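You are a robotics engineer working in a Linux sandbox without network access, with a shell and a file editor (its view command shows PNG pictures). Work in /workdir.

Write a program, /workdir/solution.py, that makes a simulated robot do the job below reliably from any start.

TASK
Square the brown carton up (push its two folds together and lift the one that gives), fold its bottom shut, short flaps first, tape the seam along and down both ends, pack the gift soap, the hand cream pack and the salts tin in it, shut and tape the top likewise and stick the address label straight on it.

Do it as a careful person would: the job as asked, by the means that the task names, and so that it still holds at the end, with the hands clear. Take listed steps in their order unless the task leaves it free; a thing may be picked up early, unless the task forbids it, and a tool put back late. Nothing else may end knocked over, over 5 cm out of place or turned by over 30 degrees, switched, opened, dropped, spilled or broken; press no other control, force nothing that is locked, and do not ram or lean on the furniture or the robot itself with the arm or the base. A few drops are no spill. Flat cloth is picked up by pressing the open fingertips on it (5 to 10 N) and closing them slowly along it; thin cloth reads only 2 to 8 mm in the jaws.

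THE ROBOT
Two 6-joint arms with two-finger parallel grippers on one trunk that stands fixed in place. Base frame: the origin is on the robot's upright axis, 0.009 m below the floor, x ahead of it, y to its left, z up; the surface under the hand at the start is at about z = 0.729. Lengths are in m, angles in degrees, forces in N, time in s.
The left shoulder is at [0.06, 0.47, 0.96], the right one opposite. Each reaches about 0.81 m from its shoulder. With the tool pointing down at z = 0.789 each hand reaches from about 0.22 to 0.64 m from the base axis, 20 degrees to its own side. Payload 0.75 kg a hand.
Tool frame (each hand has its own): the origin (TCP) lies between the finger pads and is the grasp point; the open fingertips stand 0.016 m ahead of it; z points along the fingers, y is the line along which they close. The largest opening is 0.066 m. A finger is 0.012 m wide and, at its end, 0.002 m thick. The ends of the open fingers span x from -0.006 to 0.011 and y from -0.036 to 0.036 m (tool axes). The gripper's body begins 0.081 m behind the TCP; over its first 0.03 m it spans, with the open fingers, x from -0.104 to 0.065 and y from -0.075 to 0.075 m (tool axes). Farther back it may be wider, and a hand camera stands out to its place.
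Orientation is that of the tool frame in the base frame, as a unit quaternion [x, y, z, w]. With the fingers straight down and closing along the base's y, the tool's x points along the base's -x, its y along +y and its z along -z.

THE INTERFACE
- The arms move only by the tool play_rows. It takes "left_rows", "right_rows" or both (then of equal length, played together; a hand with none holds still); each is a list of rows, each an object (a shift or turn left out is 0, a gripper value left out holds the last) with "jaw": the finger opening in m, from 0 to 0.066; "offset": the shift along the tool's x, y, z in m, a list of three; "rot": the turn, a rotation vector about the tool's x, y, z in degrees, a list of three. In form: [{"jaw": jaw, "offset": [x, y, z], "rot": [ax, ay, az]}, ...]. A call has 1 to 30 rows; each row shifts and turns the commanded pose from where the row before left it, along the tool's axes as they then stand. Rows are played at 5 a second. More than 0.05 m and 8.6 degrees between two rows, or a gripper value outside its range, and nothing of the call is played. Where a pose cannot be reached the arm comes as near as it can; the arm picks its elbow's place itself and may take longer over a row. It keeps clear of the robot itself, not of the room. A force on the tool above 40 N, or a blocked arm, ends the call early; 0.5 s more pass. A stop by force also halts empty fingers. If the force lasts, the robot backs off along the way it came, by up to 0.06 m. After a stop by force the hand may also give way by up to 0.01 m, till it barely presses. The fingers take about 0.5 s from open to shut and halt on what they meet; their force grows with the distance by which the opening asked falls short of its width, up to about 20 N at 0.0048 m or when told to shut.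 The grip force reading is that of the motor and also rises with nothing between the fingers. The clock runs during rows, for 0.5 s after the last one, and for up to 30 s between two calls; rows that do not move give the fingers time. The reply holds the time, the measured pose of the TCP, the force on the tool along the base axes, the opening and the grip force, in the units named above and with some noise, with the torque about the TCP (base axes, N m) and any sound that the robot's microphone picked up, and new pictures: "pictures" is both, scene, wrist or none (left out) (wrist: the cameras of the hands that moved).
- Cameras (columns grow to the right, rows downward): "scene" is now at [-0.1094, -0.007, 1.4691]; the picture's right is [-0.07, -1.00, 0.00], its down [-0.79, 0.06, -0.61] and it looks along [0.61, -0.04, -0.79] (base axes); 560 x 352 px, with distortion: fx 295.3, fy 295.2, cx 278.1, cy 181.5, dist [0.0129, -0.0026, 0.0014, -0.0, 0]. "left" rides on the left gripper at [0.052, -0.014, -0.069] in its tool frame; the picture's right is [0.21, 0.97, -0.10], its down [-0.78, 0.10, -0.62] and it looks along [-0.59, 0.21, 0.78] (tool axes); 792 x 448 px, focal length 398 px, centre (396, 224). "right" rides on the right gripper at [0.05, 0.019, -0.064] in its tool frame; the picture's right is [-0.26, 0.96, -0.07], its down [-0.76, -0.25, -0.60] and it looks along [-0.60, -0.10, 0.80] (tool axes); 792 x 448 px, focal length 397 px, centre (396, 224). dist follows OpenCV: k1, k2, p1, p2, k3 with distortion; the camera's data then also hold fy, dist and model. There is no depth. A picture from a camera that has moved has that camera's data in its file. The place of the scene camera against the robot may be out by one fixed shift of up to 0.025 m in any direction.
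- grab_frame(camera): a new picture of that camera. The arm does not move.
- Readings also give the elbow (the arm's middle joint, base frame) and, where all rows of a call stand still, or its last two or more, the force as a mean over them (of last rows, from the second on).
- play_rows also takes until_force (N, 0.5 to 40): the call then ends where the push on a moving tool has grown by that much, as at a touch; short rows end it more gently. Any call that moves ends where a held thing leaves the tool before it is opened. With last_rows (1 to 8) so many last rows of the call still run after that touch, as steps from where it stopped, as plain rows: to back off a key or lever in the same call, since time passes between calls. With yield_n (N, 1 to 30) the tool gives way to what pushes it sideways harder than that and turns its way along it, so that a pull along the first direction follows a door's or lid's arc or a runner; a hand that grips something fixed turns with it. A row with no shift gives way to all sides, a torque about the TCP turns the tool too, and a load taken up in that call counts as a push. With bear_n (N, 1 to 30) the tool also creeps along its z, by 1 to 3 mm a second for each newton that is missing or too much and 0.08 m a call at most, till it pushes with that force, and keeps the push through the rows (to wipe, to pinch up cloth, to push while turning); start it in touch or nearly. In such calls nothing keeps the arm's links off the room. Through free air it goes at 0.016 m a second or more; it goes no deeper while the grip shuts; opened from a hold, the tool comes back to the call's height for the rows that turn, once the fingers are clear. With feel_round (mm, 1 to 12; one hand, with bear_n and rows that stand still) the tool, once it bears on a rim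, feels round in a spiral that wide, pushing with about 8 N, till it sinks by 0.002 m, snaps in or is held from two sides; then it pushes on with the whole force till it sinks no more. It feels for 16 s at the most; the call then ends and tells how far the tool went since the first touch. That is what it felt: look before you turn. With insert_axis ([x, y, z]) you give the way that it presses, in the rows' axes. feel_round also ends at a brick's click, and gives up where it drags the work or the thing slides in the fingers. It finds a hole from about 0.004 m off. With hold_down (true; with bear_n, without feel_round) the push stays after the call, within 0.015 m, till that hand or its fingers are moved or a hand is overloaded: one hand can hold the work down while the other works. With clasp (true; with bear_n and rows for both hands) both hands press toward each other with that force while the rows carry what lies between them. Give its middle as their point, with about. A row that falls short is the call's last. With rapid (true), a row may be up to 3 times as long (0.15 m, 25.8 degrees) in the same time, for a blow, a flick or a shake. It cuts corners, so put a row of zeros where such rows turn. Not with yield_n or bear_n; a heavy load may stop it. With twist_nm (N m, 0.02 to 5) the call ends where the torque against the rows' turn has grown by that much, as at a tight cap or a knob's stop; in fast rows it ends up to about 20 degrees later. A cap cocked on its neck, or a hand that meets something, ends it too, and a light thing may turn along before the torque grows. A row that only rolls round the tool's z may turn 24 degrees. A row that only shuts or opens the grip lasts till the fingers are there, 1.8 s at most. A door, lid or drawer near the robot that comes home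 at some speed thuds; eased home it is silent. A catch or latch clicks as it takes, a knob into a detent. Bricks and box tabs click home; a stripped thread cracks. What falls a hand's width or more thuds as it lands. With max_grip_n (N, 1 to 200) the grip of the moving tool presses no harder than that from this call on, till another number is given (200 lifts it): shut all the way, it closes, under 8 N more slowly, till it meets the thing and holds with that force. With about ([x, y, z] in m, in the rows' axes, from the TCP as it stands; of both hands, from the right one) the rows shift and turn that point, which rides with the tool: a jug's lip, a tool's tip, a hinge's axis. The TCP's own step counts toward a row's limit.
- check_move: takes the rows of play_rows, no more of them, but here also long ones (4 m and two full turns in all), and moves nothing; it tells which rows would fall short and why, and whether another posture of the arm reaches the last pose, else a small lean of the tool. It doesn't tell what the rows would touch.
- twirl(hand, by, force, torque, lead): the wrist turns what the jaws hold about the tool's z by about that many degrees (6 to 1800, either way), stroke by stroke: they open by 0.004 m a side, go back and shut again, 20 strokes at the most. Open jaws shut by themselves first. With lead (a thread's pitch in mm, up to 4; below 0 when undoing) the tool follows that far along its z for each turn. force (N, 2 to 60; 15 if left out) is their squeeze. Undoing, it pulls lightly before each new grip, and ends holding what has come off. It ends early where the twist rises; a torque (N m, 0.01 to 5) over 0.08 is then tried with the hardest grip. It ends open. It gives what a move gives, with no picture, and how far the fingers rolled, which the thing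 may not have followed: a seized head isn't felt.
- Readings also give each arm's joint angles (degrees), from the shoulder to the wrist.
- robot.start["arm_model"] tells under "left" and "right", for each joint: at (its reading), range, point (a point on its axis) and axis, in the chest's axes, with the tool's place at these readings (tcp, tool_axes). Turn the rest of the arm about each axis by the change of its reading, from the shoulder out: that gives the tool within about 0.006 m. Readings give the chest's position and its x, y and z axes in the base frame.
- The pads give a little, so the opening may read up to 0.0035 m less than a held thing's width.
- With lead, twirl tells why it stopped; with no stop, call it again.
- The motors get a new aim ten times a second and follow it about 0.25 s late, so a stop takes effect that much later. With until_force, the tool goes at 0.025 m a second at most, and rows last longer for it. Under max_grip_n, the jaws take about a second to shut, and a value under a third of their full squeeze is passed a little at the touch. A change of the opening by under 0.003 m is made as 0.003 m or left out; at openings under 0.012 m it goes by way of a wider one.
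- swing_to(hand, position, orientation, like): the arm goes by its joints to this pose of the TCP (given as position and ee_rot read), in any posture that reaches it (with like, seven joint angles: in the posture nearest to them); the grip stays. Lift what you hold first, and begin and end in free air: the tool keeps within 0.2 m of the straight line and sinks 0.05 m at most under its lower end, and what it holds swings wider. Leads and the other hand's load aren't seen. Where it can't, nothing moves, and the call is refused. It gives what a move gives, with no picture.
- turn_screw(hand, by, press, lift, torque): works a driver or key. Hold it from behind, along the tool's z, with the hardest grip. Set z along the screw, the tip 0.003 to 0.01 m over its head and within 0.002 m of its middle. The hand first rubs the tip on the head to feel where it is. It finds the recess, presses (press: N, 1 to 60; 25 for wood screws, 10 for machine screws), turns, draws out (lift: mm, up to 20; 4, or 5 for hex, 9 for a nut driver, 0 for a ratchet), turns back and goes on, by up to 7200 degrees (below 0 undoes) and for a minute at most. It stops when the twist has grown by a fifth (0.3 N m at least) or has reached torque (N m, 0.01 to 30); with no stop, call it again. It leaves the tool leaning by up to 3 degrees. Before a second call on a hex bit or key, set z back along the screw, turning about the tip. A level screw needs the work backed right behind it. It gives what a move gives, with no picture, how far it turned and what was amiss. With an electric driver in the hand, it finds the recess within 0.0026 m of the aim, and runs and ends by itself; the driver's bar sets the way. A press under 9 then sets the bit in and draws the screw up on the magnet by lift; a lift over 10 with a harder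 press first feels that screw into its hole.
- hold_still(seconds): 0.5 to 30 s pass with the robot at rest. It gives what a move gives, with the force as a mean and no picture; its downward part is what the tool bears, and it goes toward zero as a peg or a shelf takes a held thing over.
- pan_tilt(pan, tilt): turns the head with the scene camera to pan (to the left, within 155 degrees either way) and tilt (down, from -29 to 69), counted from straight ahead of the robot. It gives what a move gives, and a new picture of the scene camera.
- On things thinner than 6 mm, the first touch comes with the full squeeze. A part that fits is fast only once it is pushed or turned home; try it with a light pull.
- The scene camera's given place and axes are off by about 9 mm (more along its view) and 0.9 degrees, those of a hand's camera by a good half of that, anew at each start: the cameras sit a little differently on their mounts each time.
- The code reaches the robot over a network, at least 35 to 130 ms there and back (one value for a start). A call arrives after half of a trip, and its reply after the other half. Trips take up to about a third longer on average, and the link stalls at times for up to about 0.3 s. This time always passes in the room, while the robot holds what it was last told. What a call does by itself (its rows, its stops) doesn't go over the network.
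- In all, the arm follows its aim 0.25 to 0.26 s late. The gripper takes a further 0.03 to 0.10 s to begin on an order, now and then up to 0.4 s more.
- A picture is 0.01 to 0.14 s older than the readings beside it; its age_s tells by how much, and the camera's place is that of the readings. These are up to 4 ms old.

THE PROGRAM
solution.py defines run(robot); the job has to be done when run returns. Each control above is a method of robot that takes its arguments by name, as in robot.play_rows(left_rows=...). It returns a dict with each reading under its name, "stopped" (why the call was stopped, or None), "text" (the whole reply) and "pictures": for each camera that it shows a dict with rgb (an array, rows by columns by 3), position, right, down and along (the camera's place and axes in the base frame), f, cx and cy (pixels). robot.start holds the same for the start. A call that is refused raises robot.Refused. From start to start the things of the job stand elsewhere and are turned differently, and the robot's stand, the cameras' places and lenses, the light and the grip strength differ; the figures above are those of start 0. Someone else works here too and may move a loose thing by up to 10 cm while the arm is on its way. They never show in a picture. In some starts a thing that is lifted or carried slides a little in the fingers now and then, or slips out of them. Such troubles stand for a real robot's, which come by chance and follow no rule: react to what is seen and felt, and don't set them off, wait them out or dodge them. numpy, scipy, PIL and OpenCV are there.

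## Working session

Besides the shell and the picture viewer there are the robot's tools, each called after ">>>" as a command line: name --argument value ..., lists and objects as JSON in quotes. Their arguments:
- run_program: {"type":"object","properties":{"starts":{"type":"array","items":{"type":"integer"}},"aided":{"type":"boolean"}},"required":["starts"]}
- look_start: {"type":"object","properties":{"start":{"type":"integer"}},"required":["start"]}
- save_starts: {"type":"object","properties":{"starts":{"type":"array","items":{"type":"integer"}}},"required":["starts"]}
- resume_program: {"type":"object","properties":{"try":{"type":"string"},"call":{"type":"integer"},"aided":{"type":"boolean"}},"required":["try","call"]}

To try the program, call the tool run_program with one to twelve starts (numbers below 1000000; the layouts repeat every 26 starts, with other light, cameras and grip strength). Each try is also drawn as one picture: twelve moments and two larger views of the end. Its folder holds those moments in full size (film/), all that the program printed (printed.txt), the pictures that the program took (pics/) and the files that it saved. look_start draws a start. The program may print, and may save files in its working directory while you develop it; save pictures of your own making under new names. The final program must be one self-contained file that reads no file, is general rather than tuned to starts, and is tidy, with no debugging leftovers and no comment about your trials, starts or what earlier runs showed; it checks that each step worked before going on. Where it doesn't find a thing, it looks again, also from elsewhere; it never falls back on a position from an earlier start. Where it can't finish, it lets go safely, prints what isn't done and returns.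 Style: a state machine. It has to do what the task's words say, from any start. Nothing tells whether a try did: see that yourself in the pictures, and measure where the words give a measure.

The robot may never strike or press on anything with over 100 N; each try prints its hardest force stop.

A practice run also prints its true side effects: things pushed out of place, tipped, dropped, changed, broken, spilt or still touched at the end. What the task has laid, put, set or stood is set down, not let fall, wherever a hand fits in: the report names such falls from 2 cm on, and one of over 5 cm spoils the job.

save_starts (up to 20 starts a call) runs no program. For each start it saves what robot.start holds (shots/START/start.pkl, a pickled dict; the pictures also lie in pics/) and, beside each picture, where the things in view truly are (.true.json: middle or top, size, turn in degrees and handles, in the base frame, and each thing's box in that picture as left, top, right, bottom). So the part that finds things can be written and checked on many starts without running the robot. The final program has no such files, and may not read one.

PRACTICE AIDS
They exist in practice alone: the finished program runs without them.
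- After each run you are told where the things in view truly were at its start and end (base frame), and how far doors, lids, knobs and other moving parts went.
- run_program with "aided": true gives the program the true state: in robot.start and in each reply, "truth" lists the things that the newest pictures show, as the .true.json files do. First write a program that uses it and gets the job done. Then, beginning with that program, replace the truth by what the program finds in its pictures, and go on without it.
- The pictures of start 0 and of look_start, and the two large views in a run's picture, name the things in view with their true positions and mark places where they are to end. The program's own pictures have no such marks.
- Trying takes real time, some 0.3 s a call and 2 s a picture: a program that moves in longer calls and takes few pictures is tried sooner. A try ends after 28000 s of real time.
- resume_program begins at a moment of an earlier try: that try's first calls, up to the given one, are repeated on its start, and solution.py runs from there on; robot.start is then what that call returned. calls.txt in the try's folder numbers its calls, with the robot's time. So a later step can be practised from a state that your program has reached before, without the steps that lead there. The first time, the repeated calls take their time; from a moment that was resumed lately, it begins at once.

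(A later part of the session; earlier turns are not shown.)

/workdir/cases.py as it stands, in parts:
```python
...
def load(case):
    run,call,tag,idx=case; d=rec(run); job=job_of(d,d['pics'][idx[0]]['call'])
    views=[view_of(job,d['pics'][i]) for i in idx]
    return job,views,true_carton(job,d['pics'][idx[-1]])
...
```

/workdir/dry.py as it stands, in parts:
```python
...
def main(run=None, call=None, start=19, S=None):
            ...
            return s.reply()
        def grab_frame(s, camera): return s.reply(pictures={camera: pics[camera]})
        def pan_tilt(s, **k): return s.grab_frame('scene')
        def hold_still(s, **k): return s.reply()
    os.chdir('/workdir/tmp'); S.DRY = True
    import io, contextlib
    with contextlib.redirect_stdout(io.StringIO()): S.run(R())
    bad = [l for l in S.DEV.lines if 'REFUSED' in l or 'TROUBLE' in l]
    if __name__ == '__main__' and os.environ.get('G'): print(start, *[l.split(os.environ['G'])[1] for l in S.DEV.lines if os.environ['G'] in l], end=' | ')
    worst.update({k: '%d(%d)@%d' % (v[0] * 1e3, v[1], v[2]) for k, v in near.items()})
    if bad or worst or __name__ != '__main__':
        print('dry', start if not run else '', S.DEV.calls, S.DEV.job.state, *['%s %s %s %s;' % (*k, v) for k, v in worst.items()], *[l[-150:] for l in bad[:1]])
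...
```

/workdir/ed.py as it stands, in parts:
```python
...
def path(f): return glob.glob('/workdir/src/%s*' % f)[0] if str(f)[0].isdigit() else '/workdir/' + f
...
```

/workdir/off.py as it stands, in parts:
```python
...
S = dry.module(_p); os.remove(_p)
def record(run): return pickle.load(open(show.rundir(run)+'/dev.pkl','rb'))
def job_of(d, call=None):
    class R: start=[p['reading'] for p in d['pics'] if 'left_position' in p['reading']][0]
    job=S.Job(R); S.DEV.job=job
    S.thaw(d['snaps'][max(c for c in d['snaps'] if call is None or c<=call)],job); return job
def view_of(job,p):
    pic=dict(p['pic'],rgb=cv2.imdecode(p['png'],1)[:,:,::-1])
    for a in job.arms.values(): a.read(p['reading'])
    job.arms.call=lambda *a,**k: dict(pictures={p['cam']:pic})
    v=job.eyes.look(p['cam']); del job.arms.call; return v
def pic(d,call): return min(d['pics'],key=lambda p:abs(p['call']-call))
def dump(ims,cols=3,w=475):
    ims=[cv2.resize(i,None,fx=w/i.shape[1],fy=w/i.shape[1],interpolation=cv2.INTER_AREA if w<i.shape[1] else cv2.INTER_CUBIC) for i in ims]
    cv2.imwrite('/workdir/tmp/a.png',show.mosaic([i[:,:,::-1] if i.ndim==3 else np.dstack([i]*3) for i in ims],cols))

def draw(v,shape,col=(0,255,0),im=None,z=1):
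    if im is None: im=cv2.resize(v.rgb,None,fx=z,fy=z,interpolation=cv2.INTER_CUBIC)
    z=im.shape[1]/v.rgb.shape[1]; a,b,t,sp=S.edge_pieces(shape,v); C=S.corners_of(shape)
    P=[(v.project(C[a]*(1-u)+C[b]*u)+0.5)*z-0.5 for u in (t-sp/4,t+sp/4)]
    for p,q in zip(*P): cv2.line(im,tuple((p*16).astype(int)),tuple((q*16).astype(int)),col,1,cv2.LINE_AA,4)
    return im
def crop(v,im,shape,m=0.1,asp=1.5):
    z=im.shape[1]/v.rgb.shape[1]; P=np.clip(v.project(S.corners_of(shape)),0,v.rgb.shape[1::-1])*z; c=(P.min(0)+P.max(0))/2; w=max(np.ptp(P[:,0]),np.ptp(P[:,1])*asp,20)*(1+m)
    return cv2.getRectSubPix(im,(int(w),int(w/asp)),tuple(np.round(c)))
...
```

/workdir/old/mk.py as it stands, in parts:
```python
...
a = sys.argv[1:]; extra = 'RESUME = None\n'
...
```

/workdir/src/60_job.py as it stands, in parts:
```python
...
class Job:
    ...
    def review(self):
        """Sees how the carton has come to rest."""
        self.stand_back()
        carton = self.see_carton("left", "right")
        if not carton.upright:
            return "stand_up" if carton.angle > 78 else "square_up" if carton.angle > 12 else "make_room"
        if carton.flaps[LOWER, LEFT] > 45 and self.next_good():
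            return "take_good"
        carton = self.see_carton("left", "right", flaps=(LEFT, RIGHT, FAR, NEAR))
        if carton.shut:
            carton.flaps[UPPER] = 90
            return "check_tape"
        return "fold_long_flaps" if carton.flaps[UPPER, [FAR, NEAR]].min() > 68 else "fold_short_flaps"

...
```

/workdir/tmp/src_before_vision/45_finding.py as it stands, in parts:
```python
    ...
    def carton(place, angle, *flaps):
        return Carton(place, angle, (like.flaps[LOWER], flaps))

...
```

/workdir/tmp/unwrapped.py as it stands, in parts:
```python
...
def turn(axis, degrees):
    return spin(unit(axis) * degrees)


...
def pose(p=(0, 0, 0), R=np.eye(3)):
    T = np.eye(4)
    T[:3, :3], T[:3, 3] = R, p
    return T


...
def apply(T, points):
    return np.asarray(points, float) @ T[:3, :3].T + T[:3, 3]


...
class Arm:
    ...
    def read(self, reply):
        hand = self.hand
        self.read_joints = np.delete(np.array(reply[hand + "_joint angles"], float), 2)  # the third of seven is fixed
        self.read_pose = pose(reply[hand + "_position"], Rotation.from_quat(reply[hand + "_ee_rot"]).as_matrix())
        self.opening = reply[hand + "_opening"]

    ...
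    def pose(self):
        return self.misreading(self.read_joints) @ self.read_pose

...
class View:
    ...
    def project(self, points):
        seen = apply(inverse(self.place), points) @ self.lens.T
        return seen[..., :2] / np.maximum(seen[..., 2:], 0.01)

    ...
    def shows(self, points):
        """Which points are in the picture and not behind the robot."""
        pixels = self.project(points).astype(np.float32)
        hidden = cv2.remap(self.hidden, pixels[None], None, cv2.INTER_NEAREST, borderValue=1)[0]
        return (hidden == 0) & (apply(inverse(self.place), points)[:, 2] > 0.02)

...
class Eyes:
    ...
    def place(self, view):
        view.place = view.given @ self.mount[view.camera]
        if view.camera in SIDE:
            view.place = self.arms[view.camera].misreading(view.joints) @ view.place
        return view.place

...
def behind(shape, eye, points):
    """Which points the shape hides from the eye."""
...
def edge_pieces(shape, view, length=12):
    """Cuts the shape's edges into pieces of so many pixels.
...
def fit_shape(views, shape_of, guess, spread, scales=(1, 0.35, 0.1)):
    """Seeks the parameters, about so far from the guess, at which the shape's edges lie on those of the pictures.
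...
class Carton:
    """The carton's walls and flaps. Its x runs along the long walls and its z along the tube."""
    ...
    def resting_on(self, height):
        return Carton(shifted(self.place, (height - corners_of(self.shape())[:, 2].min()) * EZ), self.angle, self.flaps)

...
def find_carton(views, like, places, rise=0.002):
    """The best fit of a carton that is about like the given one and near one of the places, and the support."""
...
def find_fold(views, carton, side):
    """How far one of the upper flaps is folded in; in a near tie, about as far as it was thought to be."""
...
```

View /workdir/tmp/a.png

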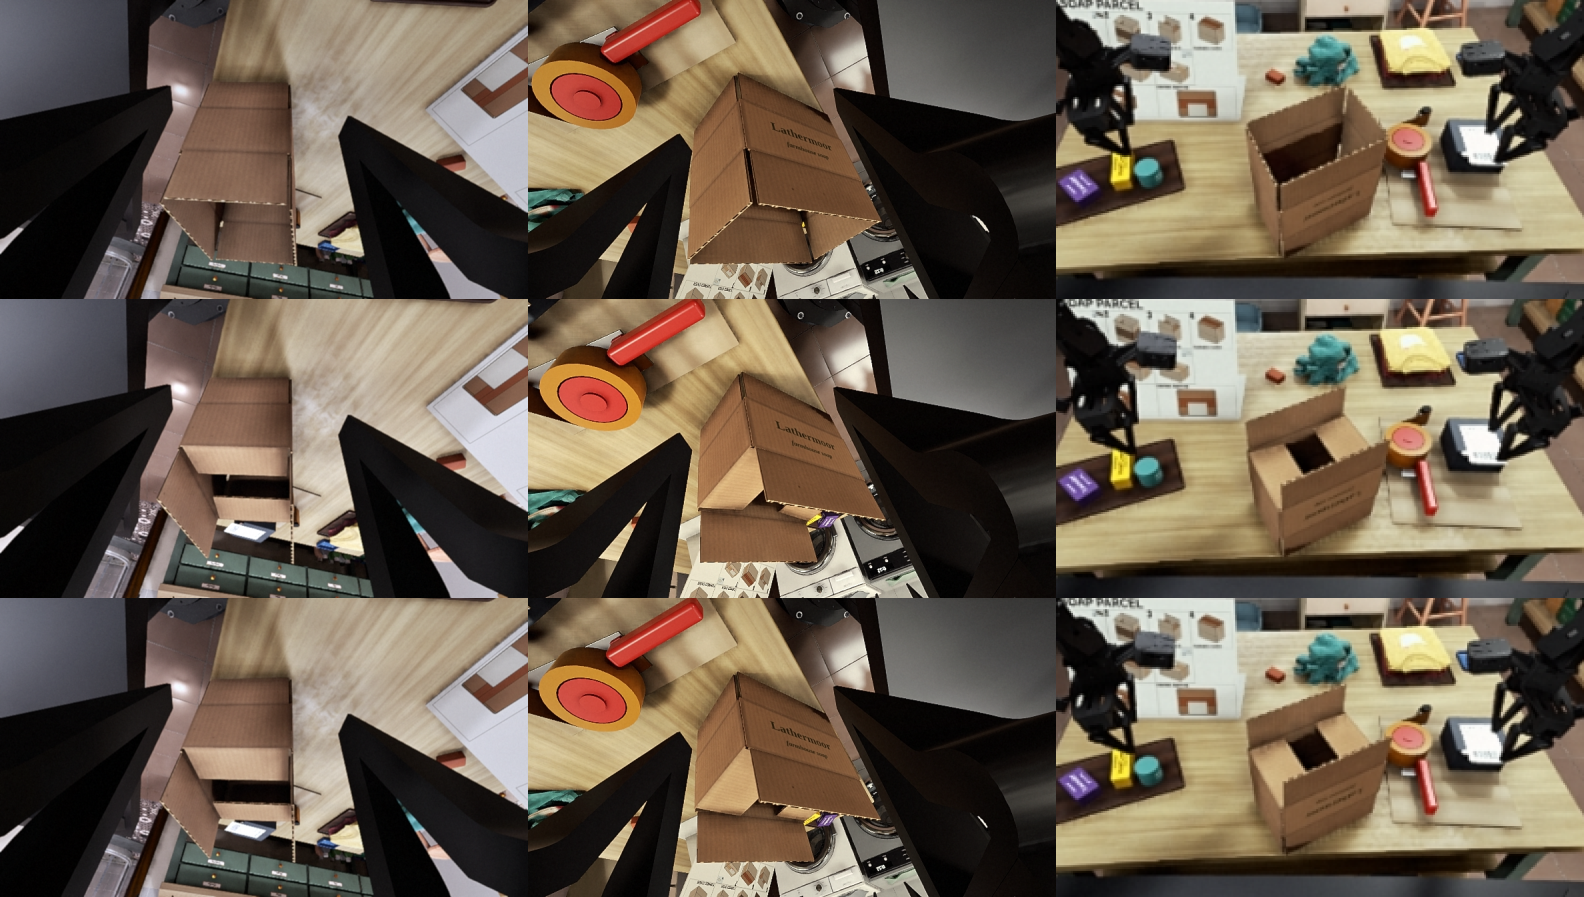

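```bash
cd /workdir && ./py fv.py 96 | cut -c1-60; ./py - <<'E'
import cv2
cv2.imwrite('tmp/a.png',cv2.imread('tmp/a.png')[:200])
E
./mk.py -s fold_long_flaps; cat dev/harness.py | head -90
```

```text
runs/096_start164 2 1 
runs/096_start165 0 0 fold_short_flaps: stopped in row 4 (le


# ================================================================ development harness (not in the final program)
import sys, pickle, os, traceback, time, base64, zlib, copy


def freeze(o):
    if isinstance(o, View): return None
    if isinstance(o, Arms): return ("@Arms", {h: freeze(a) for h, a in o.items()}, o.heard)
    if type(o).__module__ == Job.__module__ and hasattr(o, "__dict__"):
        return ("@obj", type(o).__name__, {k: freeze(v) for k, v in vars(o).items() if not (k in ("arms", "eyes") and not isinstance(o, Job))})
    if isinstance(o, dict): return {k: freeze(v) for k, v in o.items()}
    if isinstance(o, list): return [freeze(v) for v in o]
    return copy.deepcopy(o)


def thaw(o, job):
    if isinstance(o, tuple) and len(o) and isinstance(o[0], str) and o[0] == "@Arms":
        for h, a in o[1].items(): vars(job.arms[h]).update(a[2])
        job.arms.heard = o[2]
        return job.arms
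    if isinstance(o, tuple) and len(o) and isinstance(o[0], str) and o[0] == "@obj":
        x = job if o[1] == "Job" else job.eyes if o[1] == "Eyes" else object.__new__(globals()[o[1]])
        vars(x).update({k: thaw(v, job) for k, v in o[2].items()})
        return x
    if isinstance(o, dict): return {k: thaw(v, job) for k, v in o.items()}
    if isinstance(o, list): return [thaw(v, job) for v in o]
    return o


def fmt(v, n=0, k=1):
    return ",".join("%.*f" % (n, x * k) for x in np.ravel(v))


class Dev:
    def __init__(self):
        self.rec, self.lines, self.pics, self.calls, self.truth, self.fresh, self.keep, self.job, self.snaps = [], [], [], 0, {}, {}, {}, None, {}
        self.now = {}; self.keep['held'] = np.eye(4), 0

    def __getattr__(self, name):
        return lambda *a, **k: None

    def wrap(self, robot):
        dev = self

        class W:
            Refused = robot.Refused
            start = robot.start

            def __getattr__(self, name):
                def call(**kw):
                    dev.calls += 1
                    try:
                        r = getattr(robot, name)(**kw)
                    except robot.Refused as e:
                        dev.log("REFUSED", name, e)
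                        raise
                    dev.seen(r)
                    dev.rec.append(dict(call=dev.calls, what=(name, {k: len(v) if k.endswith("_rows") else v for k, v in kw.items()}), state=dev.job and dev.job.state,
                                        reply={k: v for k, v in r.items() if k not in ("pictures", "text") or k == "text" and r.get("stopped")}))
                    if dev.job:
                        for h, a in dev.job.arms.items():
                            if h + "_position" in r: a.read(r)
                        dev.mark()
                    if r.get("heard") and str(r["heard"]).strip("[]', rip"): dev.log("heard", r["heard"])
                    if r.get("stopped"): dev.log("STOPPED", r["stopped"])
                    return r
                return call
        self.robot = W()
        self.seen(robot.start)
        return self.robot

    def trouble(self):
        self.log("TROUBLE", " ".join("%s:%d" % (f.name, f.lineno) for f in traceback.extract_tb(sys.exc_info()[2])[1:]), repr(sys.exc_info()[1]))
        if globals().get("DRY") or self.job.troubles >= 4 and "true_carton" in globals(): raise Halt()

    def mark(self):
        self.snaps[self.calls] = freeze(self.job)

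    def seen(self, r):
        self.now = {**self.now, **r}
        if r.get("truth"):
            self.fresh = {t["name"]: t for t in r["truth"]}
            self.truth.update(self.fresh)
        for cam, p in (r.get("pictures") or {}).items():
            self.pics.append(dict(call=self.calls, cam=cam, tag=self.job.state if self.job else "", truth=dict(self.truth), fresh=list(self.fresh),
                                  reading={k: v for k, v in self.now.items() if k not in ("pictures", "truth", "text", "arm_model")},
                                  png=cv2.imencode(".png", p["rgb"][:, :, ::-1])[1], pic={k: v for k, v in p.items() if k != "rgb"}))

    def log(self, *a):
```

View /workdir/tmp/a.png

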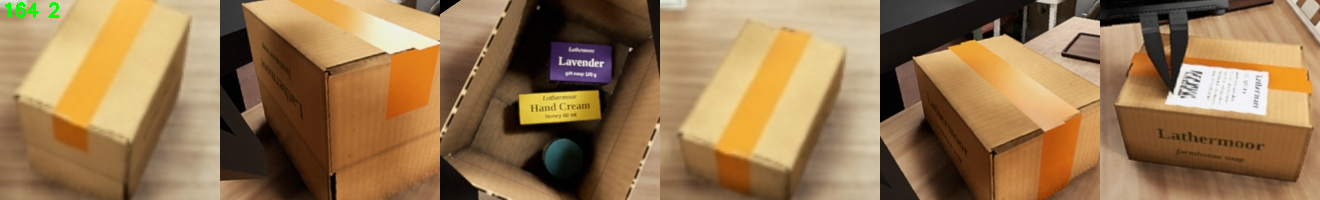

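>>> run_program --starts '[165]' --aided true

```text
start 165: the program ran to its end; ended at 294 s after 165 calls; force stops 0; side effects: none; picture: runs/097_start165/film.png
truly, at the start (base frame, m): brown carton middle [0.427, 0.105, 0.718], turned -81.0 degrees; gift soap middle [0.428, 0.485, 0.736], turned 48.0 degrees; brown carton inside top [0.383, 0.098, 0.795], turned -81.0 degrees; hand cream pack middle [0.486, 0.41, 0.738], turned 15.0 degrees; salts tin middle [0.465, 0.345, 0.744], turned 7.0 degrees; address label middle [0.512, -0.41, 0.799], turned -92.0 degrees; order tray middle [0.465, 0.421, 0.722], turned -159.0 degrees; brown carton back bottom flap middle [0.362, -0.056, 0.727], turned to 0.0 degrees (shut 90.0, open 0.0); brown carton back wall middle [0.45, -0.043, 0.727], turned to 178.0 degrees (shut 90.0, open 0.0); brown carton front bottom flap middle [0.339, 0.092, 0.718], turned to 0.0 degrees (shut 90.0, open 0.0); brown carton left bottom flap middle [0.337, 0.127, 0.724], turned to 0.0 degrees (shut 90.0, open 0.0); brown carton left wall middle [0.421, 0.14, 0.724], turned to 2.0 degrees (shut 90.0, open 0.0); brown carton back top flap middle [0.537, -0.029, 0.727], turned to 0.0 degrees (shut 90.0, open 0.0); brown carton front top flap middle [0.514, 0.119, 0.718], turned to 0.0 degrees (shut 90.0, open 0.0); brown carton left top flap middle [0.505, 0.153, 0.724], turned to 0.0 degrees (shut 90.0, open 0.0); carton leaflet middle [0.758, 0.372, 0.849], turned -90.0 degrees
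truly, at the end (base frame, m): brown carton middle [0.459, 0.008, 0.843], turned 119.0 degrees; gift soap middle [0.428, 0.485, 0.736], turned 48.0 degrees; brown carton inside top [0.392, -0.03, 0.887], turned 119.0 degrees; hand cream pack middle [0.486, 0.41, 0.738], turned 15.0 degrees; salts tin middle [0.465, 0.345, 0.744], turned 7.0 degrees; address label middle [0.512, -0.41, 0.799], turned -92.0 degrees; brown carton back bottom flap middle [0.321, -0.062, 0.932], turned to -1.5 degrees (shut 90.0, open 0.0); brown carton right bottom flap middle [0.353, 0.037, 0.884], turned to 97.5 degrees (shut 90.0, open 0.0); brown carton right wall middle [0.336, 0.071, 0.843], turned to 87.4 degrees (shut 90.0, open 0.0); brown carton left bottom flap middle [0.428, -0.091, 0.885], turned to 96.1 degrees (shut 90.0, open 0.0); brown carton left wall middle [0.445, -0.125, 0.843], turned to 87.4 degrees (shut 90.0, open 0.0); brown carton back wall middle [0.322, -0.061, 0.843], turned to 92.6 degrees (shut 90.0, open 0.0); brown carton front bottom flap middle [0.459, 0.008, 0.932], turned to -0.1 degrees (shut 90.0, open 0.0); brown carton right top flap middle [0.336, 0.071, 0.758], turned to -0.0 degrees (shut 90.0, open 0.0); brown carton left top flap middle [0.444, -0.124, 0.758], turned to 1.3 degrees (shut 90.0, open 0.0); red tape gun middle [0.51, -0.265, 0.753], turned -2.0 degrees
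truly, parts that move: brown carton back bottom flap turns from 90 (shut) to 0 (open) degrees: 0 at the start, -6.7 to 1.3 on the way, -1.5 at the end; brown carton back wall turns from 90 (shut) to 0 (open) degrees: 178 at the start, 45.1 to 178 on the way, 92.6 at the end; brown carton front bottom flap turns from 90 (shut) to 0 (open) degrees: 0 at the start, -0.1 to 0.2 on the way, -0.1 at the end; brown carton left bottom flap turns from 90 (shut) to 0 (open) degrees: 0 at the start, 0 to 144.2 on the way, 96.1 at the end; brown carton left wall turns from 90 (shut) to 0 (open) degrees: 2 at the start, 2 to 134.9 on the way, 87.4 at the end; brown carton back top flap turns from 90 (shut) to 0 (open) degrees: 0 at the start, -0.8 to 1.2 on the way, 0.8 at the end; brown carton front top flap turns from 90 (shut) to 0 (open) degrees: 0 at the start, 0 to 1.1 on the way, 0.5 at the end; brown carton left top flap turns from 90 (shut) to 0 (open) degrees: 0 at the start, 0 to 2 on the way, 1.3 at the end
```

```bash
cd /workdir && cat > tmp/r165.py <<'E'
from off import *
import json
d=record('97')
def views_failed(first,call):
    job=job_of(d,call); V=[]
    for i,c in enumerate(('left','right','scene')):
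        p=dict(pic(d,call+i)); assert p['cam']==c
        f='runs/096_start165/pics/%03d_%s'%(first+i,c)
        p['png']=np.fromfile(f+'.png',np.uint8); p['pic']=json.load(open(f+'.json'))
        V.append(view_of(job,p))
    return job,V
E
./py - <<'E'
exec(open('tmp/r165.py').read())
print([(p['call'],p['cam']) for p in d['pics'][-9:]])
call=d['pics'][-3]['call'] if d['pics'][-3]['tag']=='fold_short_flaps' else d['pics'][-6]['call']
ims=[]
for first in (184,211,214):
    job,V=views_failed(first,call)
    C=job.carton.resting_on(job.table); C.flaps[1]=[85,0,85,0]
    C,s=S.find_carton(V,C,[C.place]); print(first,C.flaps[1],C.angle,s)
    for side in (0,2):
        def shape(x):
            o=S.Carton(C.place,C.angle,C.flaps); o.flaps[1,side]=x[0]; return o.shape()
        fits=[S.fit_shape(V,shape,[f],[7],(1,0.3)) for f in range(-20,121,20)]
        print(' ',side,' '.join('%.0f:%.3f'%(f[0][0],f[1]) for f in fits), S.find_fold(V,C,side))
    if first==184: ims+=[crop(v,draw(v,C.shape(),z=2),C.shape()) for v in V]
dump(ims,3,500)
E
```

```text
[(138, 'left'), (139, 'right'), (140, 'scene'), (142, 'left'), (143, 'right'), (144, 'scene'), (163, 'left'), (164, 'right'), (165, 'scene')]
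184 [87.9544 -0.3618 83.1141 -2.1082] 92.53455582584094 0.6929677466403756
  0 -33:0.688 3:0.690 15:0.692 34:0.685 64:0.688 98:0.728 99:0.727 119:0.708 98.43606948717313
  2 -23:0.701 -1:0.718 16:0.713 42:0.693 66:0.691 80:0.697 99:0.702 116:0.680 -0.5621682371122514
211 [88.7559 -0.6121 86.522  -1.7888] 91.60701212693843 0.7070007965850473
  0 -31:0.688 6:0.690 15:0.694 42:0.686 64:0.689 89:0.730 89:0.729 129:0.714 89.34134800391509
  2 -20:0.728 7:0.747 13:0.742 49:0.716 54:0.718 87:0.727 93:0.743 120:0.713 92.70286567209335
214 [88.9208 -1.3839 86.5648 -1.8032] 91.7436469585852 0.7280019060468702
  0 -31:0.691 6:0.684 15:0.689 41:0.677 64:0.683 89:0.723 89:0.722 129:0.707 88.97778003721747
  2 -20:0.728 7:0.743 13:0.734 49:0.714 54:0.716 93:0.735 93:0.734 120:0.705 92.6785906744123
```

View /workdir/tmp/a.png

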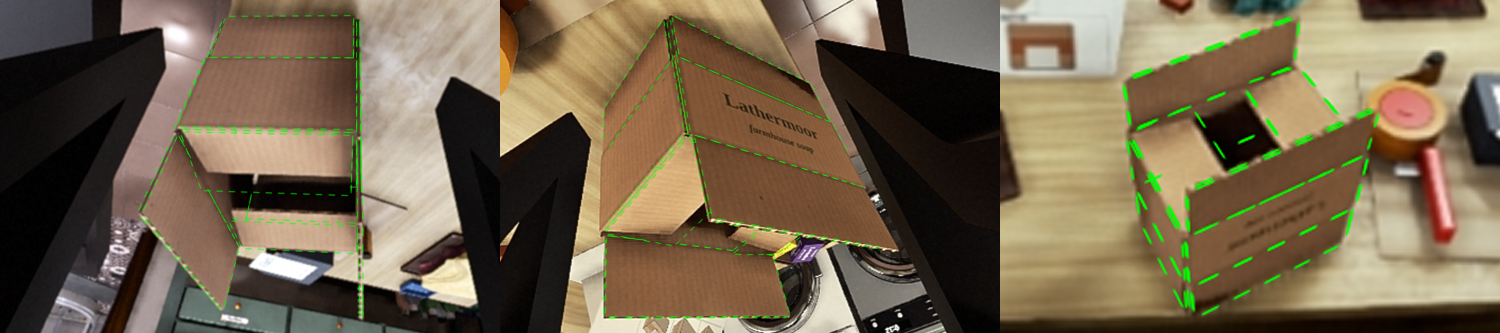

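```bash
cd /workdir && nproc && cat > tmp/ff.py <<'E'
import sys; sys.path.insert(0,'/workdir')
from off import *
import glob, multiprocessing as mp
cv2.setNumThreads(1)
def fits_of(V,C,side):
    def shape(x):
        o=S.Carton(C.place,C.angle,C.flaps); o.flaps[1,side]=x[0]; return o.shape()
    out=[]
    for f in range(-20,121,20):
        x,s=S.fit_shape(V,shape,[f],[7],(1,0.3)); out.append((x[0],s,sum(len(S.edge_pieces(shape(x),v)[0]) for v in V)))
    return np.array(out)
def one(dn):
    d=pickle.load(open(dn+'/dev.pkl','rb')); P=d['pics']; out=[]
    tri=[i for i in range(len(P)-2) if [p['cam'] for p in P[i:i+3]]==['left','right','scene'] and P[i+2]['call']-P[i]['call']==2 and P[i]['tag'] in('fold_short_flaps','fold_long_flaps','check_tape')]
    for k,i in enumerate(tri):
        tag=P[i]['tag']; first=P[i-1]['tag']!=tag; last=i+3>=len(P) or P[i+3]['tag']!=tag
        if tag=='fold_short_flaps' and (first or last): sides,true=(0,2),0 if first else 90
        elif tag=='fold_long_flaps' and k+1<len(tri) and P[tri[k+1]+3]['tag']!=tag and not last: sides,true=(1,3),0
        elif tag=='check_tape' and first: sides,true=(1,3),90
        else: continue
        job=job_of(d,P[i]['call']); V=[view_of(job,p) for p in P[i:i+3]]
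        C=job.carton.resting_on(job.table); C,s=S.find_carton(V,C,[C.place])
        if s<0.58: continue
        for side in sides: out.append((dn[5:],P[i]['call'],side,true,bool(job.packed),fits_of(V,C,side)))
    return out
if __name__=='__main__':
    D=[x for r in ('084','090','093') for x in sorted(glob.glob('runs/%s_start*'%r))]
    with mp.Pool(os.cpu_count() if os.cpu_count()<9 else 8) as p: R=sum(p.map(one,D,1),[])
    exec(open('tmp/r165.py').read())
    for first in (184,211,214):
        job,V=views_failed(first,163); C=job.carton.resting_on(job.table); C.flaps[1]=[85,0,85,0]; C,s=S.find_carton(V,C,[C.place])
        for side in (0,2): R.append(('165',first,side,90,False,fits_of(V,C,side)))
    pickle.dump(R,open('tmp/ff.pkl','wb'))
E
time OMP_NUM_THREADS=1 OPENBLAS_NUM_THREADS=1 ./py tmp/ff.py; cat > tmp/ff2.py <<'E'
import pickle,numpy as np
R=pickle.load(open('tmp/ff.pkl','rb'))
for c in (None,0.0,0.15,0.3,0.4,0.5):
    print('c',c)
    for sides in ((0,),(2,),(1,),(3,)):
        line=''
        for true in (0,90):
            M=[]
            for dn,call,side,t,pk,F in R:
                if side in sides and t==true:
                    sc=F[:,1] if c is None else (F[:,1]-c)*F[:,2]/F[:,2].mean()
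                    ok=F[:,0]>68 if t else F[:,0]<30
                    M.append(sc[ok].max()-sc[~ok].max())
            M=np.sort(M)*1000; line+='  true %2d n=%d low %s med %.0f'%(true,len(M),np.round(M[:4]),np.median(M))
        print('  side',sides,line)
E
./py tmp/ff2.py
```

```text
2
c None
  side (0,)   true  0 n=71 low [17. 17. 19. 19.] med 31  true 90 n=74 low [14. 14. 18. 19.] med 37
  side (2,)   true  0 n=71 low [30. 31. 31. 31.] med 55  true 90 n=74 low [-16.  -8.  -5.  -4.] med 23
  side (1,)   true  0 n=71 low [58. 58. 64. 65.] med 87  true 90 n=61 low [ 2.  3. 10. 10.] med 41
  side (3,)   true  0 n=71 low [54. 62. 66. 67.] med 91  true 90 n=61 low [11. 33. 35. 36.] med 64
c 0.0
  side (0,)   true  0 n=71 low [43. 46. 50. 50.] med 77  true 90 n=74 low [-17. -14. -13.  -6.] med 15
  side (2,)   true  0 n=71 low [30. 35. 37. 40.] med 69  true 90 n=74 low [-3. -3.  3.  5.] med 25
  side (1,)   true  0 n=71 low [49. 61. 75. 75.] med 122  true 90 n=61 low [-53. -49. -47. -42.] med -0
  side (3,)   true  0 n=71 low [23. 29. 32. 37.] med 81  true 90 n=61 low [-5.  8. 19. 23.] med 43
c 0.15
  side (0,)   true  0 n=71 low [43. 45. 46. 47.] med 72  true 90 n=74 low [-5. -2. -0.  1.] med 22
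  side (2,)   true  0 n=71 low [30. 35. 36. 38.] med 66  true 90 n=74 low [-6.  2.  3.  4.] med 26
  side (1,)   true  0 n=71 low [55. 62. 74. 78.] med 119  true 90 n=61 low [-42. -37. -34. -32.] med 5
  side (3,)   true  0 n=71 low [32. 39. 40. 43.] med 86  true 90 n=61 low [-1. 25. 26. 26.] med 46
c 0.3
  side (0,)   true  0 n=71 low [42. 42. 43. 45.] med 65  true 90 n=74 low [1. 5. 6. 9.] med 27
  side (2,)   true  0 n=71 low [30. 34. 35. 36.] med 64  true 90 n=74 low [-8. -0.  5.  5.] med 27
  side (1,)   true  0 n=71 low [61. 63. 73. 79.] med 113  true 90 n=61 low [-28. -23. -19. -17.] med 12
  side (3,)   true  0 n=71 low [41. 46. 49. 49.] med 91  true 90 n=61 low [ 3. 28. 28. 32.] med 51
c 0.4
  side (0,)   true  0 n=71 low [39. 40. 41. 43.] med 59  true 90 n=74 low [ 4.  7.  9. 11.] med 29
  side (2,)   true  0 n=71 low [30. 33. 34. 35.] med 62  true 90 n=74 low [-10.  -2.   3.   4.] med 28
  side (1,)   true  0 n=71 low [61. 63. 72. 75.] med 106  true 90 n=61 low [-16. -11. -10.  -9.] med 20
  side (3,)   true  0 n=71 low [46. 48. 54. 55.] med 92  true 90 n=61 low [ 5. 29. 30. 33.] med 55
c 0.5
  side (0,)   true  0 n=71 low [34. 37. 38. 40.] med 54  true 90 n=74 low [ 7.  9. 13. 13.] med 31
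  side (2,)   true  0 n=71 low [30. 33. 33. 34.] med 60  true 90 n=74 low [-12.  -4.   1.   3.] med 28
  side (1,)   true  0 n=71 low [60. 64. 68. 71.] med 98  true 90 n=61 low [-5. -3. -3. -0.] med 29
  side (3,)   true  0 n=71 low [50. 52. 60. 61.] med 91  true 90 n=61 low [ 8. 31. 32. 34.] med 59
real	5m15.743s
user	9m54.598s
sys	0m7.291s
```

```bash
cd /workdir && ./py - <<'E'
s=open('tmp/ff.py').read()
a=s.index('def fits_of'); b=s.index('def one')
s=s[:a]+'''FOLDS=np.arange(-24,125,1.5)
def fits_of(V,C,side):
    hinge,half=C.hinge(side),(S.SHORT,S.LONG)[side%2]/2-0.01
    rest=[p for k,p in enumerate(C.shape()) if k!=3*side+2]
    P=np.array([S.apply(hinge@S.pose(R=S.turn(S.EY,f)),np.linspace((-S.CARD/2,-half,S.FLAP),(-S.CARD/2,half,S.FLAP),60)) for f in FOLDS])
    SL,SE=[],[]
    for v in V:
        px=v.project(P); al=px[:,-1]-px[:,0]; ac=al[:,::-1]*(1,-1)/np.linalg.norm(al,axis=1,keepdims=True)
        seen=(v.shows(P.reshape(-1,3))&~S.behind(rest,v.place[:3,3],P.reshape(-1,3))).reshape(len(FOLDS),12,5).all(2)
        sl=np.array([sum(cv2.remap(im,np.float32(px+o*ac[:,None]),None,cv2.INTER_LINEAR)*w[:,None,None] for im,w in zip(v.slopes,ac.T)) for o in range(-4,5)])
        SL.append(sl.reshape(9,len(FOLDS),12,5,3).mean(3).astype(np.float16)); SE.append(seen)
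    return np.array(SL),np.array(SE)
'''+s[b:].replace('ff.pkl','fg.pkl')
open('tmp/fg.py','w').write(s)
E
time OMP_NUM_THREADS=1 OPENBLAS_NUM_THREADS=1 ./py tmp/fg.py; cat > tmp/fg2.py <<'E'
import pickle,numpy as np,itertools
R=pickle.load(open('tmp/fg.pkl','rb')); F=np.arange(-24,125,1.5)
def curve(SL,SE,w,g,faint,pad):
    SL=SL.astype(np.float32)[:,4-w:5+w]; n=12//g
    SL=SL.reshape(3,-1,len(F),n,g,3).mean(4); SE=SE.reshape(3,len(F),n,g).all(3)
    p=(SL**2).sum(4).max(1); p=p/(p+faint**2)
    return (p*SE).sum((0,2))/(SE.sum((0,2))+pad*n)
for w,g,faint,pad in itertools.product((2,3),(2,4),(0.035,0.07),(0.3,)):
    print(w,g,faint,pad)
    for sides in ((0,2),(1,3)):
        line=''
        for true in (0,90):
            A=[]
            for dn,call,side,t,pk,(SL,SE) in R:
                if side in sides and t==true:
                    c=curve(SL,SE,w,g,faint,pad); A.append((c[F<62].max(),c[F>70].max()))
            A=np.array(A); q=lambda x:'/'.join('%.2f'%v for v in np.percentile(x,(0,50,100)))
            line+=' | true %2d open %s shut %s diff %s'%(true,q(A[:,0]),q(A[:,1]),q(A[:,0]-A[:,1]))
        print('  ',sides,line)
E
./py tmp/fg2.py
```

```text
2 2 0.035 0.3
   (0, 2)  | true  0 open 0.73/0.88/0.90 shut 0.18/0.66/0.78 diff 0.06/0.20/0.70 | true 90 open 0.40/0.67/0.74 shut 0.83/0.86/0.89 diff -0.44/-0.21/-0.10
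   (1, 3)  | true  0 open 0.80/0.88/0.90 shut 0.35/0.54/0.62 diff 0.24/0.34/0.53 | true 90 open 0.53/0.70/0.86 shut 0.61/0.67/0.88 diff -0.31/0.02/0.14
2 2 0.07 0.3
   (0, 2)  | true  0 open 0.55/0.81/0.87 shut 0.08/0.55/0.75 diff 0.00/0.22/0.74 | true 90 open 0.31/0.54/0.66 shut 0.77/0.85/0.87 diff -0.54/-0.31/-0.17
   (1, 3)  | true  0 open 0.67/0.81/0.88 shut 0.21/0.46/0.55 diff 0.20/0.35/0.62 | true 90 open 0.41/0.58/0.75 shut 0.52/0.59/0.80 diff -0.33/-0.01/0.15
2 4 0.035 0.3
   (0, 2)  | true  0 open 0.72/0.88/0.90 shut 0.13/0.65/0.78 diff 0.05/0.21/0.74 | true 90 open 0.40/0.67/0.81 shut 0.81/0.86/0.88 diff -0.45/-0.19/-0.00
   (1, 3)  | true  0 open 0.80/0.88/0.90 shut 0.30/0.55/0.71 diff 0.14/0.31/0.58 | true 90 open 0.53/0.71/0.86 shut 0.60/0.66/0.88 diff -0.31/0.05/0.22
2 4 0.07 0.3
   (0, 2)  | true  0 open 0.54/0.81/0.86 shut 0.05/0.55/0.70 diff -0.00/0.22/0.74 | true 90 open 0.31/0.54/0.71 shut 0.77/0.83/0.87 diff -0.51/-0.30/-0.09
   (1, 3)  | true  0 open 0.66/0.81/0.88 shut 0.16/0.44/0.65 diff 0.13/0.36/0.63 | true 90 open 0.39/0.57/0.76 shut 0.52/0.59/0.80 diff -0.32/-0.02/0.18
3 2 0.035 0.3
   (0, 2)  | true  0 open 0.73/0.88/0.90 shut 0.20/0.67/0.80 diff 0.04/0.19/0.68 | true 90 open 0.45/0.69/0.76 shut 0.83/0.86/0.89 diff -0.39/-0.19/-0.09
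   (1, 3)  | true  0 open 0.81/0.88/0.90 shut 0.38/0.55/0.67 diff 0.19/0.33/0.49 | true 90 open 0.56/0.73/0.88 shut 0.62/0.78/0.89 diff -0.32/-0.03/0.14
3 2 0.07 0.3
   (0, 2)  | true  0 open 0.55/0.81/0.87 shut 0.09/0.56/0.75 diff 0.00/0.21/0.71 | true 90 open 0.35/0.56/0.67 shut 0.77/0.85/0.87 diff -0.47/-0.29/-0.17
   (1, 3)  | true  0 open 0.68/0.82/0.88 shut 0.23/0.47/0.56 diff 0.19/0.34/0.61 | true 90 open 0.43/0.63/0.80 shut 0.54/0.66/0.85 diff -0.37/-0.03/0.16
3 4 0.035 0.3
   (0, 2)  | true  0 open 0.72/0.88/0.90 shut 0.14/0.66/0.81 diff 0.03/0.20/0.73 | true 90 open 0.45/0.68/0.81 shut 0.81/0.86/0.88 diff -0.40/-0.18/-0.00
   (1, 3)  | true  0 open 0.80/0.88/0.90 shut 0.31/0.57/0.73 diff 0.13/0.29/0.58 | true 90 open 0.54/0.76/0.87 shut 0.62/0.79/0.89 diff -0.34/-0.02/0.20
3 4 0.07 0.3
   (0, 2)  | true  0 open 0.54/0.81/0.86 shut 0.06/0.57/0.73 diff -0.00/0.19/0.74 | true 90 open 0.32/0.56/0.71 shut 0.77/0.84/0.87 diff -0.47/-0.28/-0.09
   (1, 3)  | true  0 open 0.66/0.81/0.88 shut 0.21/0.46/0.65 diff 0.10/0.34/0.63 | true 90 open 0.43/0.62/0.79 shut 0.54/0.66/0.85 diff -0.38/-0.04/0.18
real	0m52.587s
user	1m33.990s
sys	0m3.744s
```

```bash
cd /workdir && ./py - <<'E'
s=open('tmp/ff.py').read()
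a=s.index('def fits_of'); b=s.index('def one')
s=s[:a]+'''FOLDS=np.arange(-24,125,1.5)
def fits_of(V,C,side):
    hinge,half=C.hinge(side),(S.SHORT,S.LONG)[side%2]/2-S.SLOT
    rest=[p for k,p in enumerate(C.shape()) if k!=3*side+2]
    out=[]
    for a,b in (((-half+0.007,S.FLAP),(half-0.007,S.FLAP)),((-half,0.025),(-half,S.FLAP-0.003)),((half,0.025),(half,S.FLAP-0.003))):
        P=np.array([S.apply(hinge@S.pose(R=S.turn(S.EY,f)),np.linspace((-S.CARD/2,*a),(-S.CARD/2,*b),48)) for f in FOLDS])
        SL,SE=[],[]
        for v in V:
            px=v.project(P); al=px[:,-1]-px[:,0]; ac=al[:,::-1]*(1,-1)/np.linalg.norm(al,axis=1,keepdims=True)
            seen=(v.shows(P.reshape(-1,3))&~S.behind(rest,v.place[:3,3],P.reshape(-1,3))).reshape(len(FOLDS),6,8).all(2)
            sl=np.array([sum(cv2.remap(im,np.float32(px+o*ac[:,None]),None,cv2.INTER_LINEAR)*w[:,None,None] for im,w in zip(v.slopes,ac.T)) for o in range(-3,4)])
            SL.append(sl.reshape(7,len(FOLDS),6,8,3).mean(3).astype(np.float16)); SE.append(seen)
        out.append((np.array(SL),np.array(SE)))
    return out
'''+s[b:].replace('ff.pkl','fh.pkl')
open('tmp/fh.py','w').write(s)
E
time OMP_NUM_THREADS=1 OPENBLAS_NUM_THREADS=1 ./py tmp/fh.py; cat > tmp/fh2.py <<'E'
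import pickle,numpy as np,itertools
R=pickle.load(open('tmp/fh.pkl','rb')); F=np.arange(-24,125,1.5)
def parts(E,w,faint):
    P=[];N=[]
    for SL,SE in E:
        p=(SL.astype(np.float32)[:,3-w:4+w]**2).sum(4).max(1); p=p/(p+faint**2)
        P.append((p*SE).sum(2)); N.append(SE.sum(2))
    return np.array(P),np.array(N)  # edge, view, fold
W=lambda k:np.array([1,k,k])[:,None,None]
variants={
 'outline .5':lambda P,N:(P*W(.5)).sum((0,1))/((N*W(.5)).sum((0,1))+2),
 'outline .25':lambda P,N:(P*W(.25)).sum((0,1))/((N*W(.25)).sum((0,1))+2),
 'free x sides':lambda P,N:(P[0].sum(0)+.5)/(N[0].sum(0)+2)*(P[1:].sum((0,1))+1.5)/(N[1:].sum((0,1))+2),
 'prod views free':lambda P,N:((P[0]+1.4)/(N[0]+2)).prod(0),
 'prod views outline':lambda P,N:(((P*W(.4)).sum(0)+1.4)/((N*W(.4)).sum(0)+2)).prod(0),
 'prod all':lambda P,N:(((P+1.4)/(N+2))**W(.4)).prod((0,1)),
}
for faint in (0.035,0.06):
  Q=[(side,t,parts(E,2,faint)) for dn,call,side,t,pk,E in R]
  for name,f in variants.items():
    print(name,faint)
    for sides in ((0,2),(1,3)):
        line=''
        for true in (0,90):
            A=np.array([(c[F<62].max(),c[F>70].max()) for side,t,PN in Q if side in sides and t==true for c in [f(*PN)]])
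            q=lambda x:'/'.join('%.2f'%v for v in np.percentile(x,(0,50,100)))
            line+=' | true %2d open %s diff %s'%(true,q(A[:,0]),q(A[:,0]-A[:,1]))
        print('  ',sides,line)
E
./py tmp/fh2.py
```

```text
outline .5 0.035
   (0, 2)  | true  0 open 0.81/0.91/0.93 diff 0.15/0.28/0.49 | true 90 open 0.52/0.63/0.72 diff -0.38/-0.26/-0.17
   (1, 3)  | true  0 open 0.84/0.91/0.94 diff 0.28/0.43/0.56 | true 90 open 0.49/0.61/0.74 diff -0.27/-0.13/-0.03
outline .25 0.035
   (0, 2)  | true  0 open 0.78/0.89/0.91 diff 0.13/0.25/0.57 | true 90 open 0.45/0.63/0.70 diff -0.42/-0.25/-0.18
   (1, 3)  | true  0 open 0.84/0.90/0.92 diff 0.29/0.40/0.57 | true 90 open 0.48/0.64/0.76 diff -0.28/-0.06/0.02
free x sides 0.035
   (0, 2)  | true  0 open 0.71/0.85/0.88 diff 0.21/0.40/0.72 | true 90 open 0.28/0.42/0.55 diff -0.56/-0.43/-0.27
   (1, 3)  | true  0 open 0.72/0.85/0.89 diff 0.23/0.50/0.66 | true 90 open 0.23/0.37/0.55 diff -0.35/-0.15/-0.04
prod views free 0.035
   (0, 2)  | true  0 open 0.45/0.73/0.77 diff 0.02/0.30/0.67 | true 90 open 0.12/0.37/0.48 diff -0.59/-0.35/-0.16
   (1, 3)  | true  0 open 0.53/0.73/0.77 diff 0.09/0.42/0.53 | true 90 open 0.17/0.42/0.68 diff -0.44/-0.03/0.18
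prod views outline 0.035
   (0, 2)  | true  0 open 0.55/0.77/0.82 diff 0.26/0.46/0.68 | true 90 open 0.16/0.29/0.43 diff -0.60/-0.48/-0.34
   (1, 3)  | true  0 open 0.63/0.78/0.84 diff 0.19/0.49/0.60 | true 90 open 0.13/0.28/0.46 diff -0.38/-0.20/-0.05
prod all 0.035
   (0, 2)  | true  0 open 0.30/0.50/0.59 diff 0.17/0.37/0.50 | true 90 open 0.04/0.11/0.19 diff -0.41/-0.30/-0.22
   (1, 3)  | true  0 open 0.36/0.54/0.62 diff 0.16/0.40/0.52 | true 90 open 0.02/0.08/0.20 diff -0.31/-0.12/-0.03
outline .5 0.06
   (0, 2)  | true  0 open 0.71/0.85/0.90 diff 0.17/0.31/0.57 | true 90 open 0.44/0.53/0.63 diff -0.43/-0.33/-0.23
   (1, 3)  | true  0 open 0.73/0.86/0.92 diff 0.22/0.48/0.65 | true 90 open 0.35/0.51/0.61 diff -0.29/-0.12/-0.04
outline .25 0.06
   (0, 2)  | true  0 open 0.66/0.84/0.88 diff 0.15/0.27/0.63 | true 90 open 0.37/0.54/0.61 diff -0.46/-0.33/-0.24
   (1, 3)  | true  0 open 0.74/0.85/0.90 diff 0.25/0.44/0.63 | true 90 open 0.39/0.54/0.67 diff -0.31/-0.08/0.03
free x sides 0.06
   (0, 2)  | true  0 open 0.54/0.75/0.83 diff 0.23/0.42/0.72 | true 90 open 0.20/0.30/0.42 diff -0.63/-0.48/-0.33
   (1, 3)  | true  0 open 0.55/0.75/0.86 diff 0.11/0.47/0.65 | true 90 open 0.14/0.26/0.37 diff -0.35/-0.16/-0.04
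prod views free 0.06
   (0, 2)  | true  0 open 0.27/0.64/0.73 diff -0.01/0.29/0.66 | true 90 open 0.07/0.26/0.39 diff -0.61/-0.44/-0.23
   (1, 3)  | true  0 open 0.43/0.65/0.74 diff 0.02/0.38/0.54 | true 90 open 0.10/0.29/0.54 diff -0.41/-0.10/0.16
prod views outline 0.06
   (0, 2)  | true  0 open 0.36/0.66/0.76 diff 0.19/0.43/0.66 | true 90 open 0.10/0.19/0.28 diff -0.63/-0.52/-0.37
   (1, 3)  | true  0 open 0.44/0.67/0.79 diff 0.02/0.43/0.58 | true 90 open 0.07/0.17/0.30 diff -0.35/-0.22/-0.07
prod all 0.06
   (0, 2)  | true  0 open 0.16/0.39/0.49 diff 0.08/0.29/0.46 | true 90 open 0.02/0.06/0.10 diff -0.39/-0.32/-0.21
   (1, 3)  | true  0 open 0.21/0.42/0.57 diff 0.03/0.31/0.47 | true 90 open 0.01/0.04/0.09 diff -0.21/-0.13/-0.05
real	1m6.861s
user	2m4.442s
sys	0m2.860s
```

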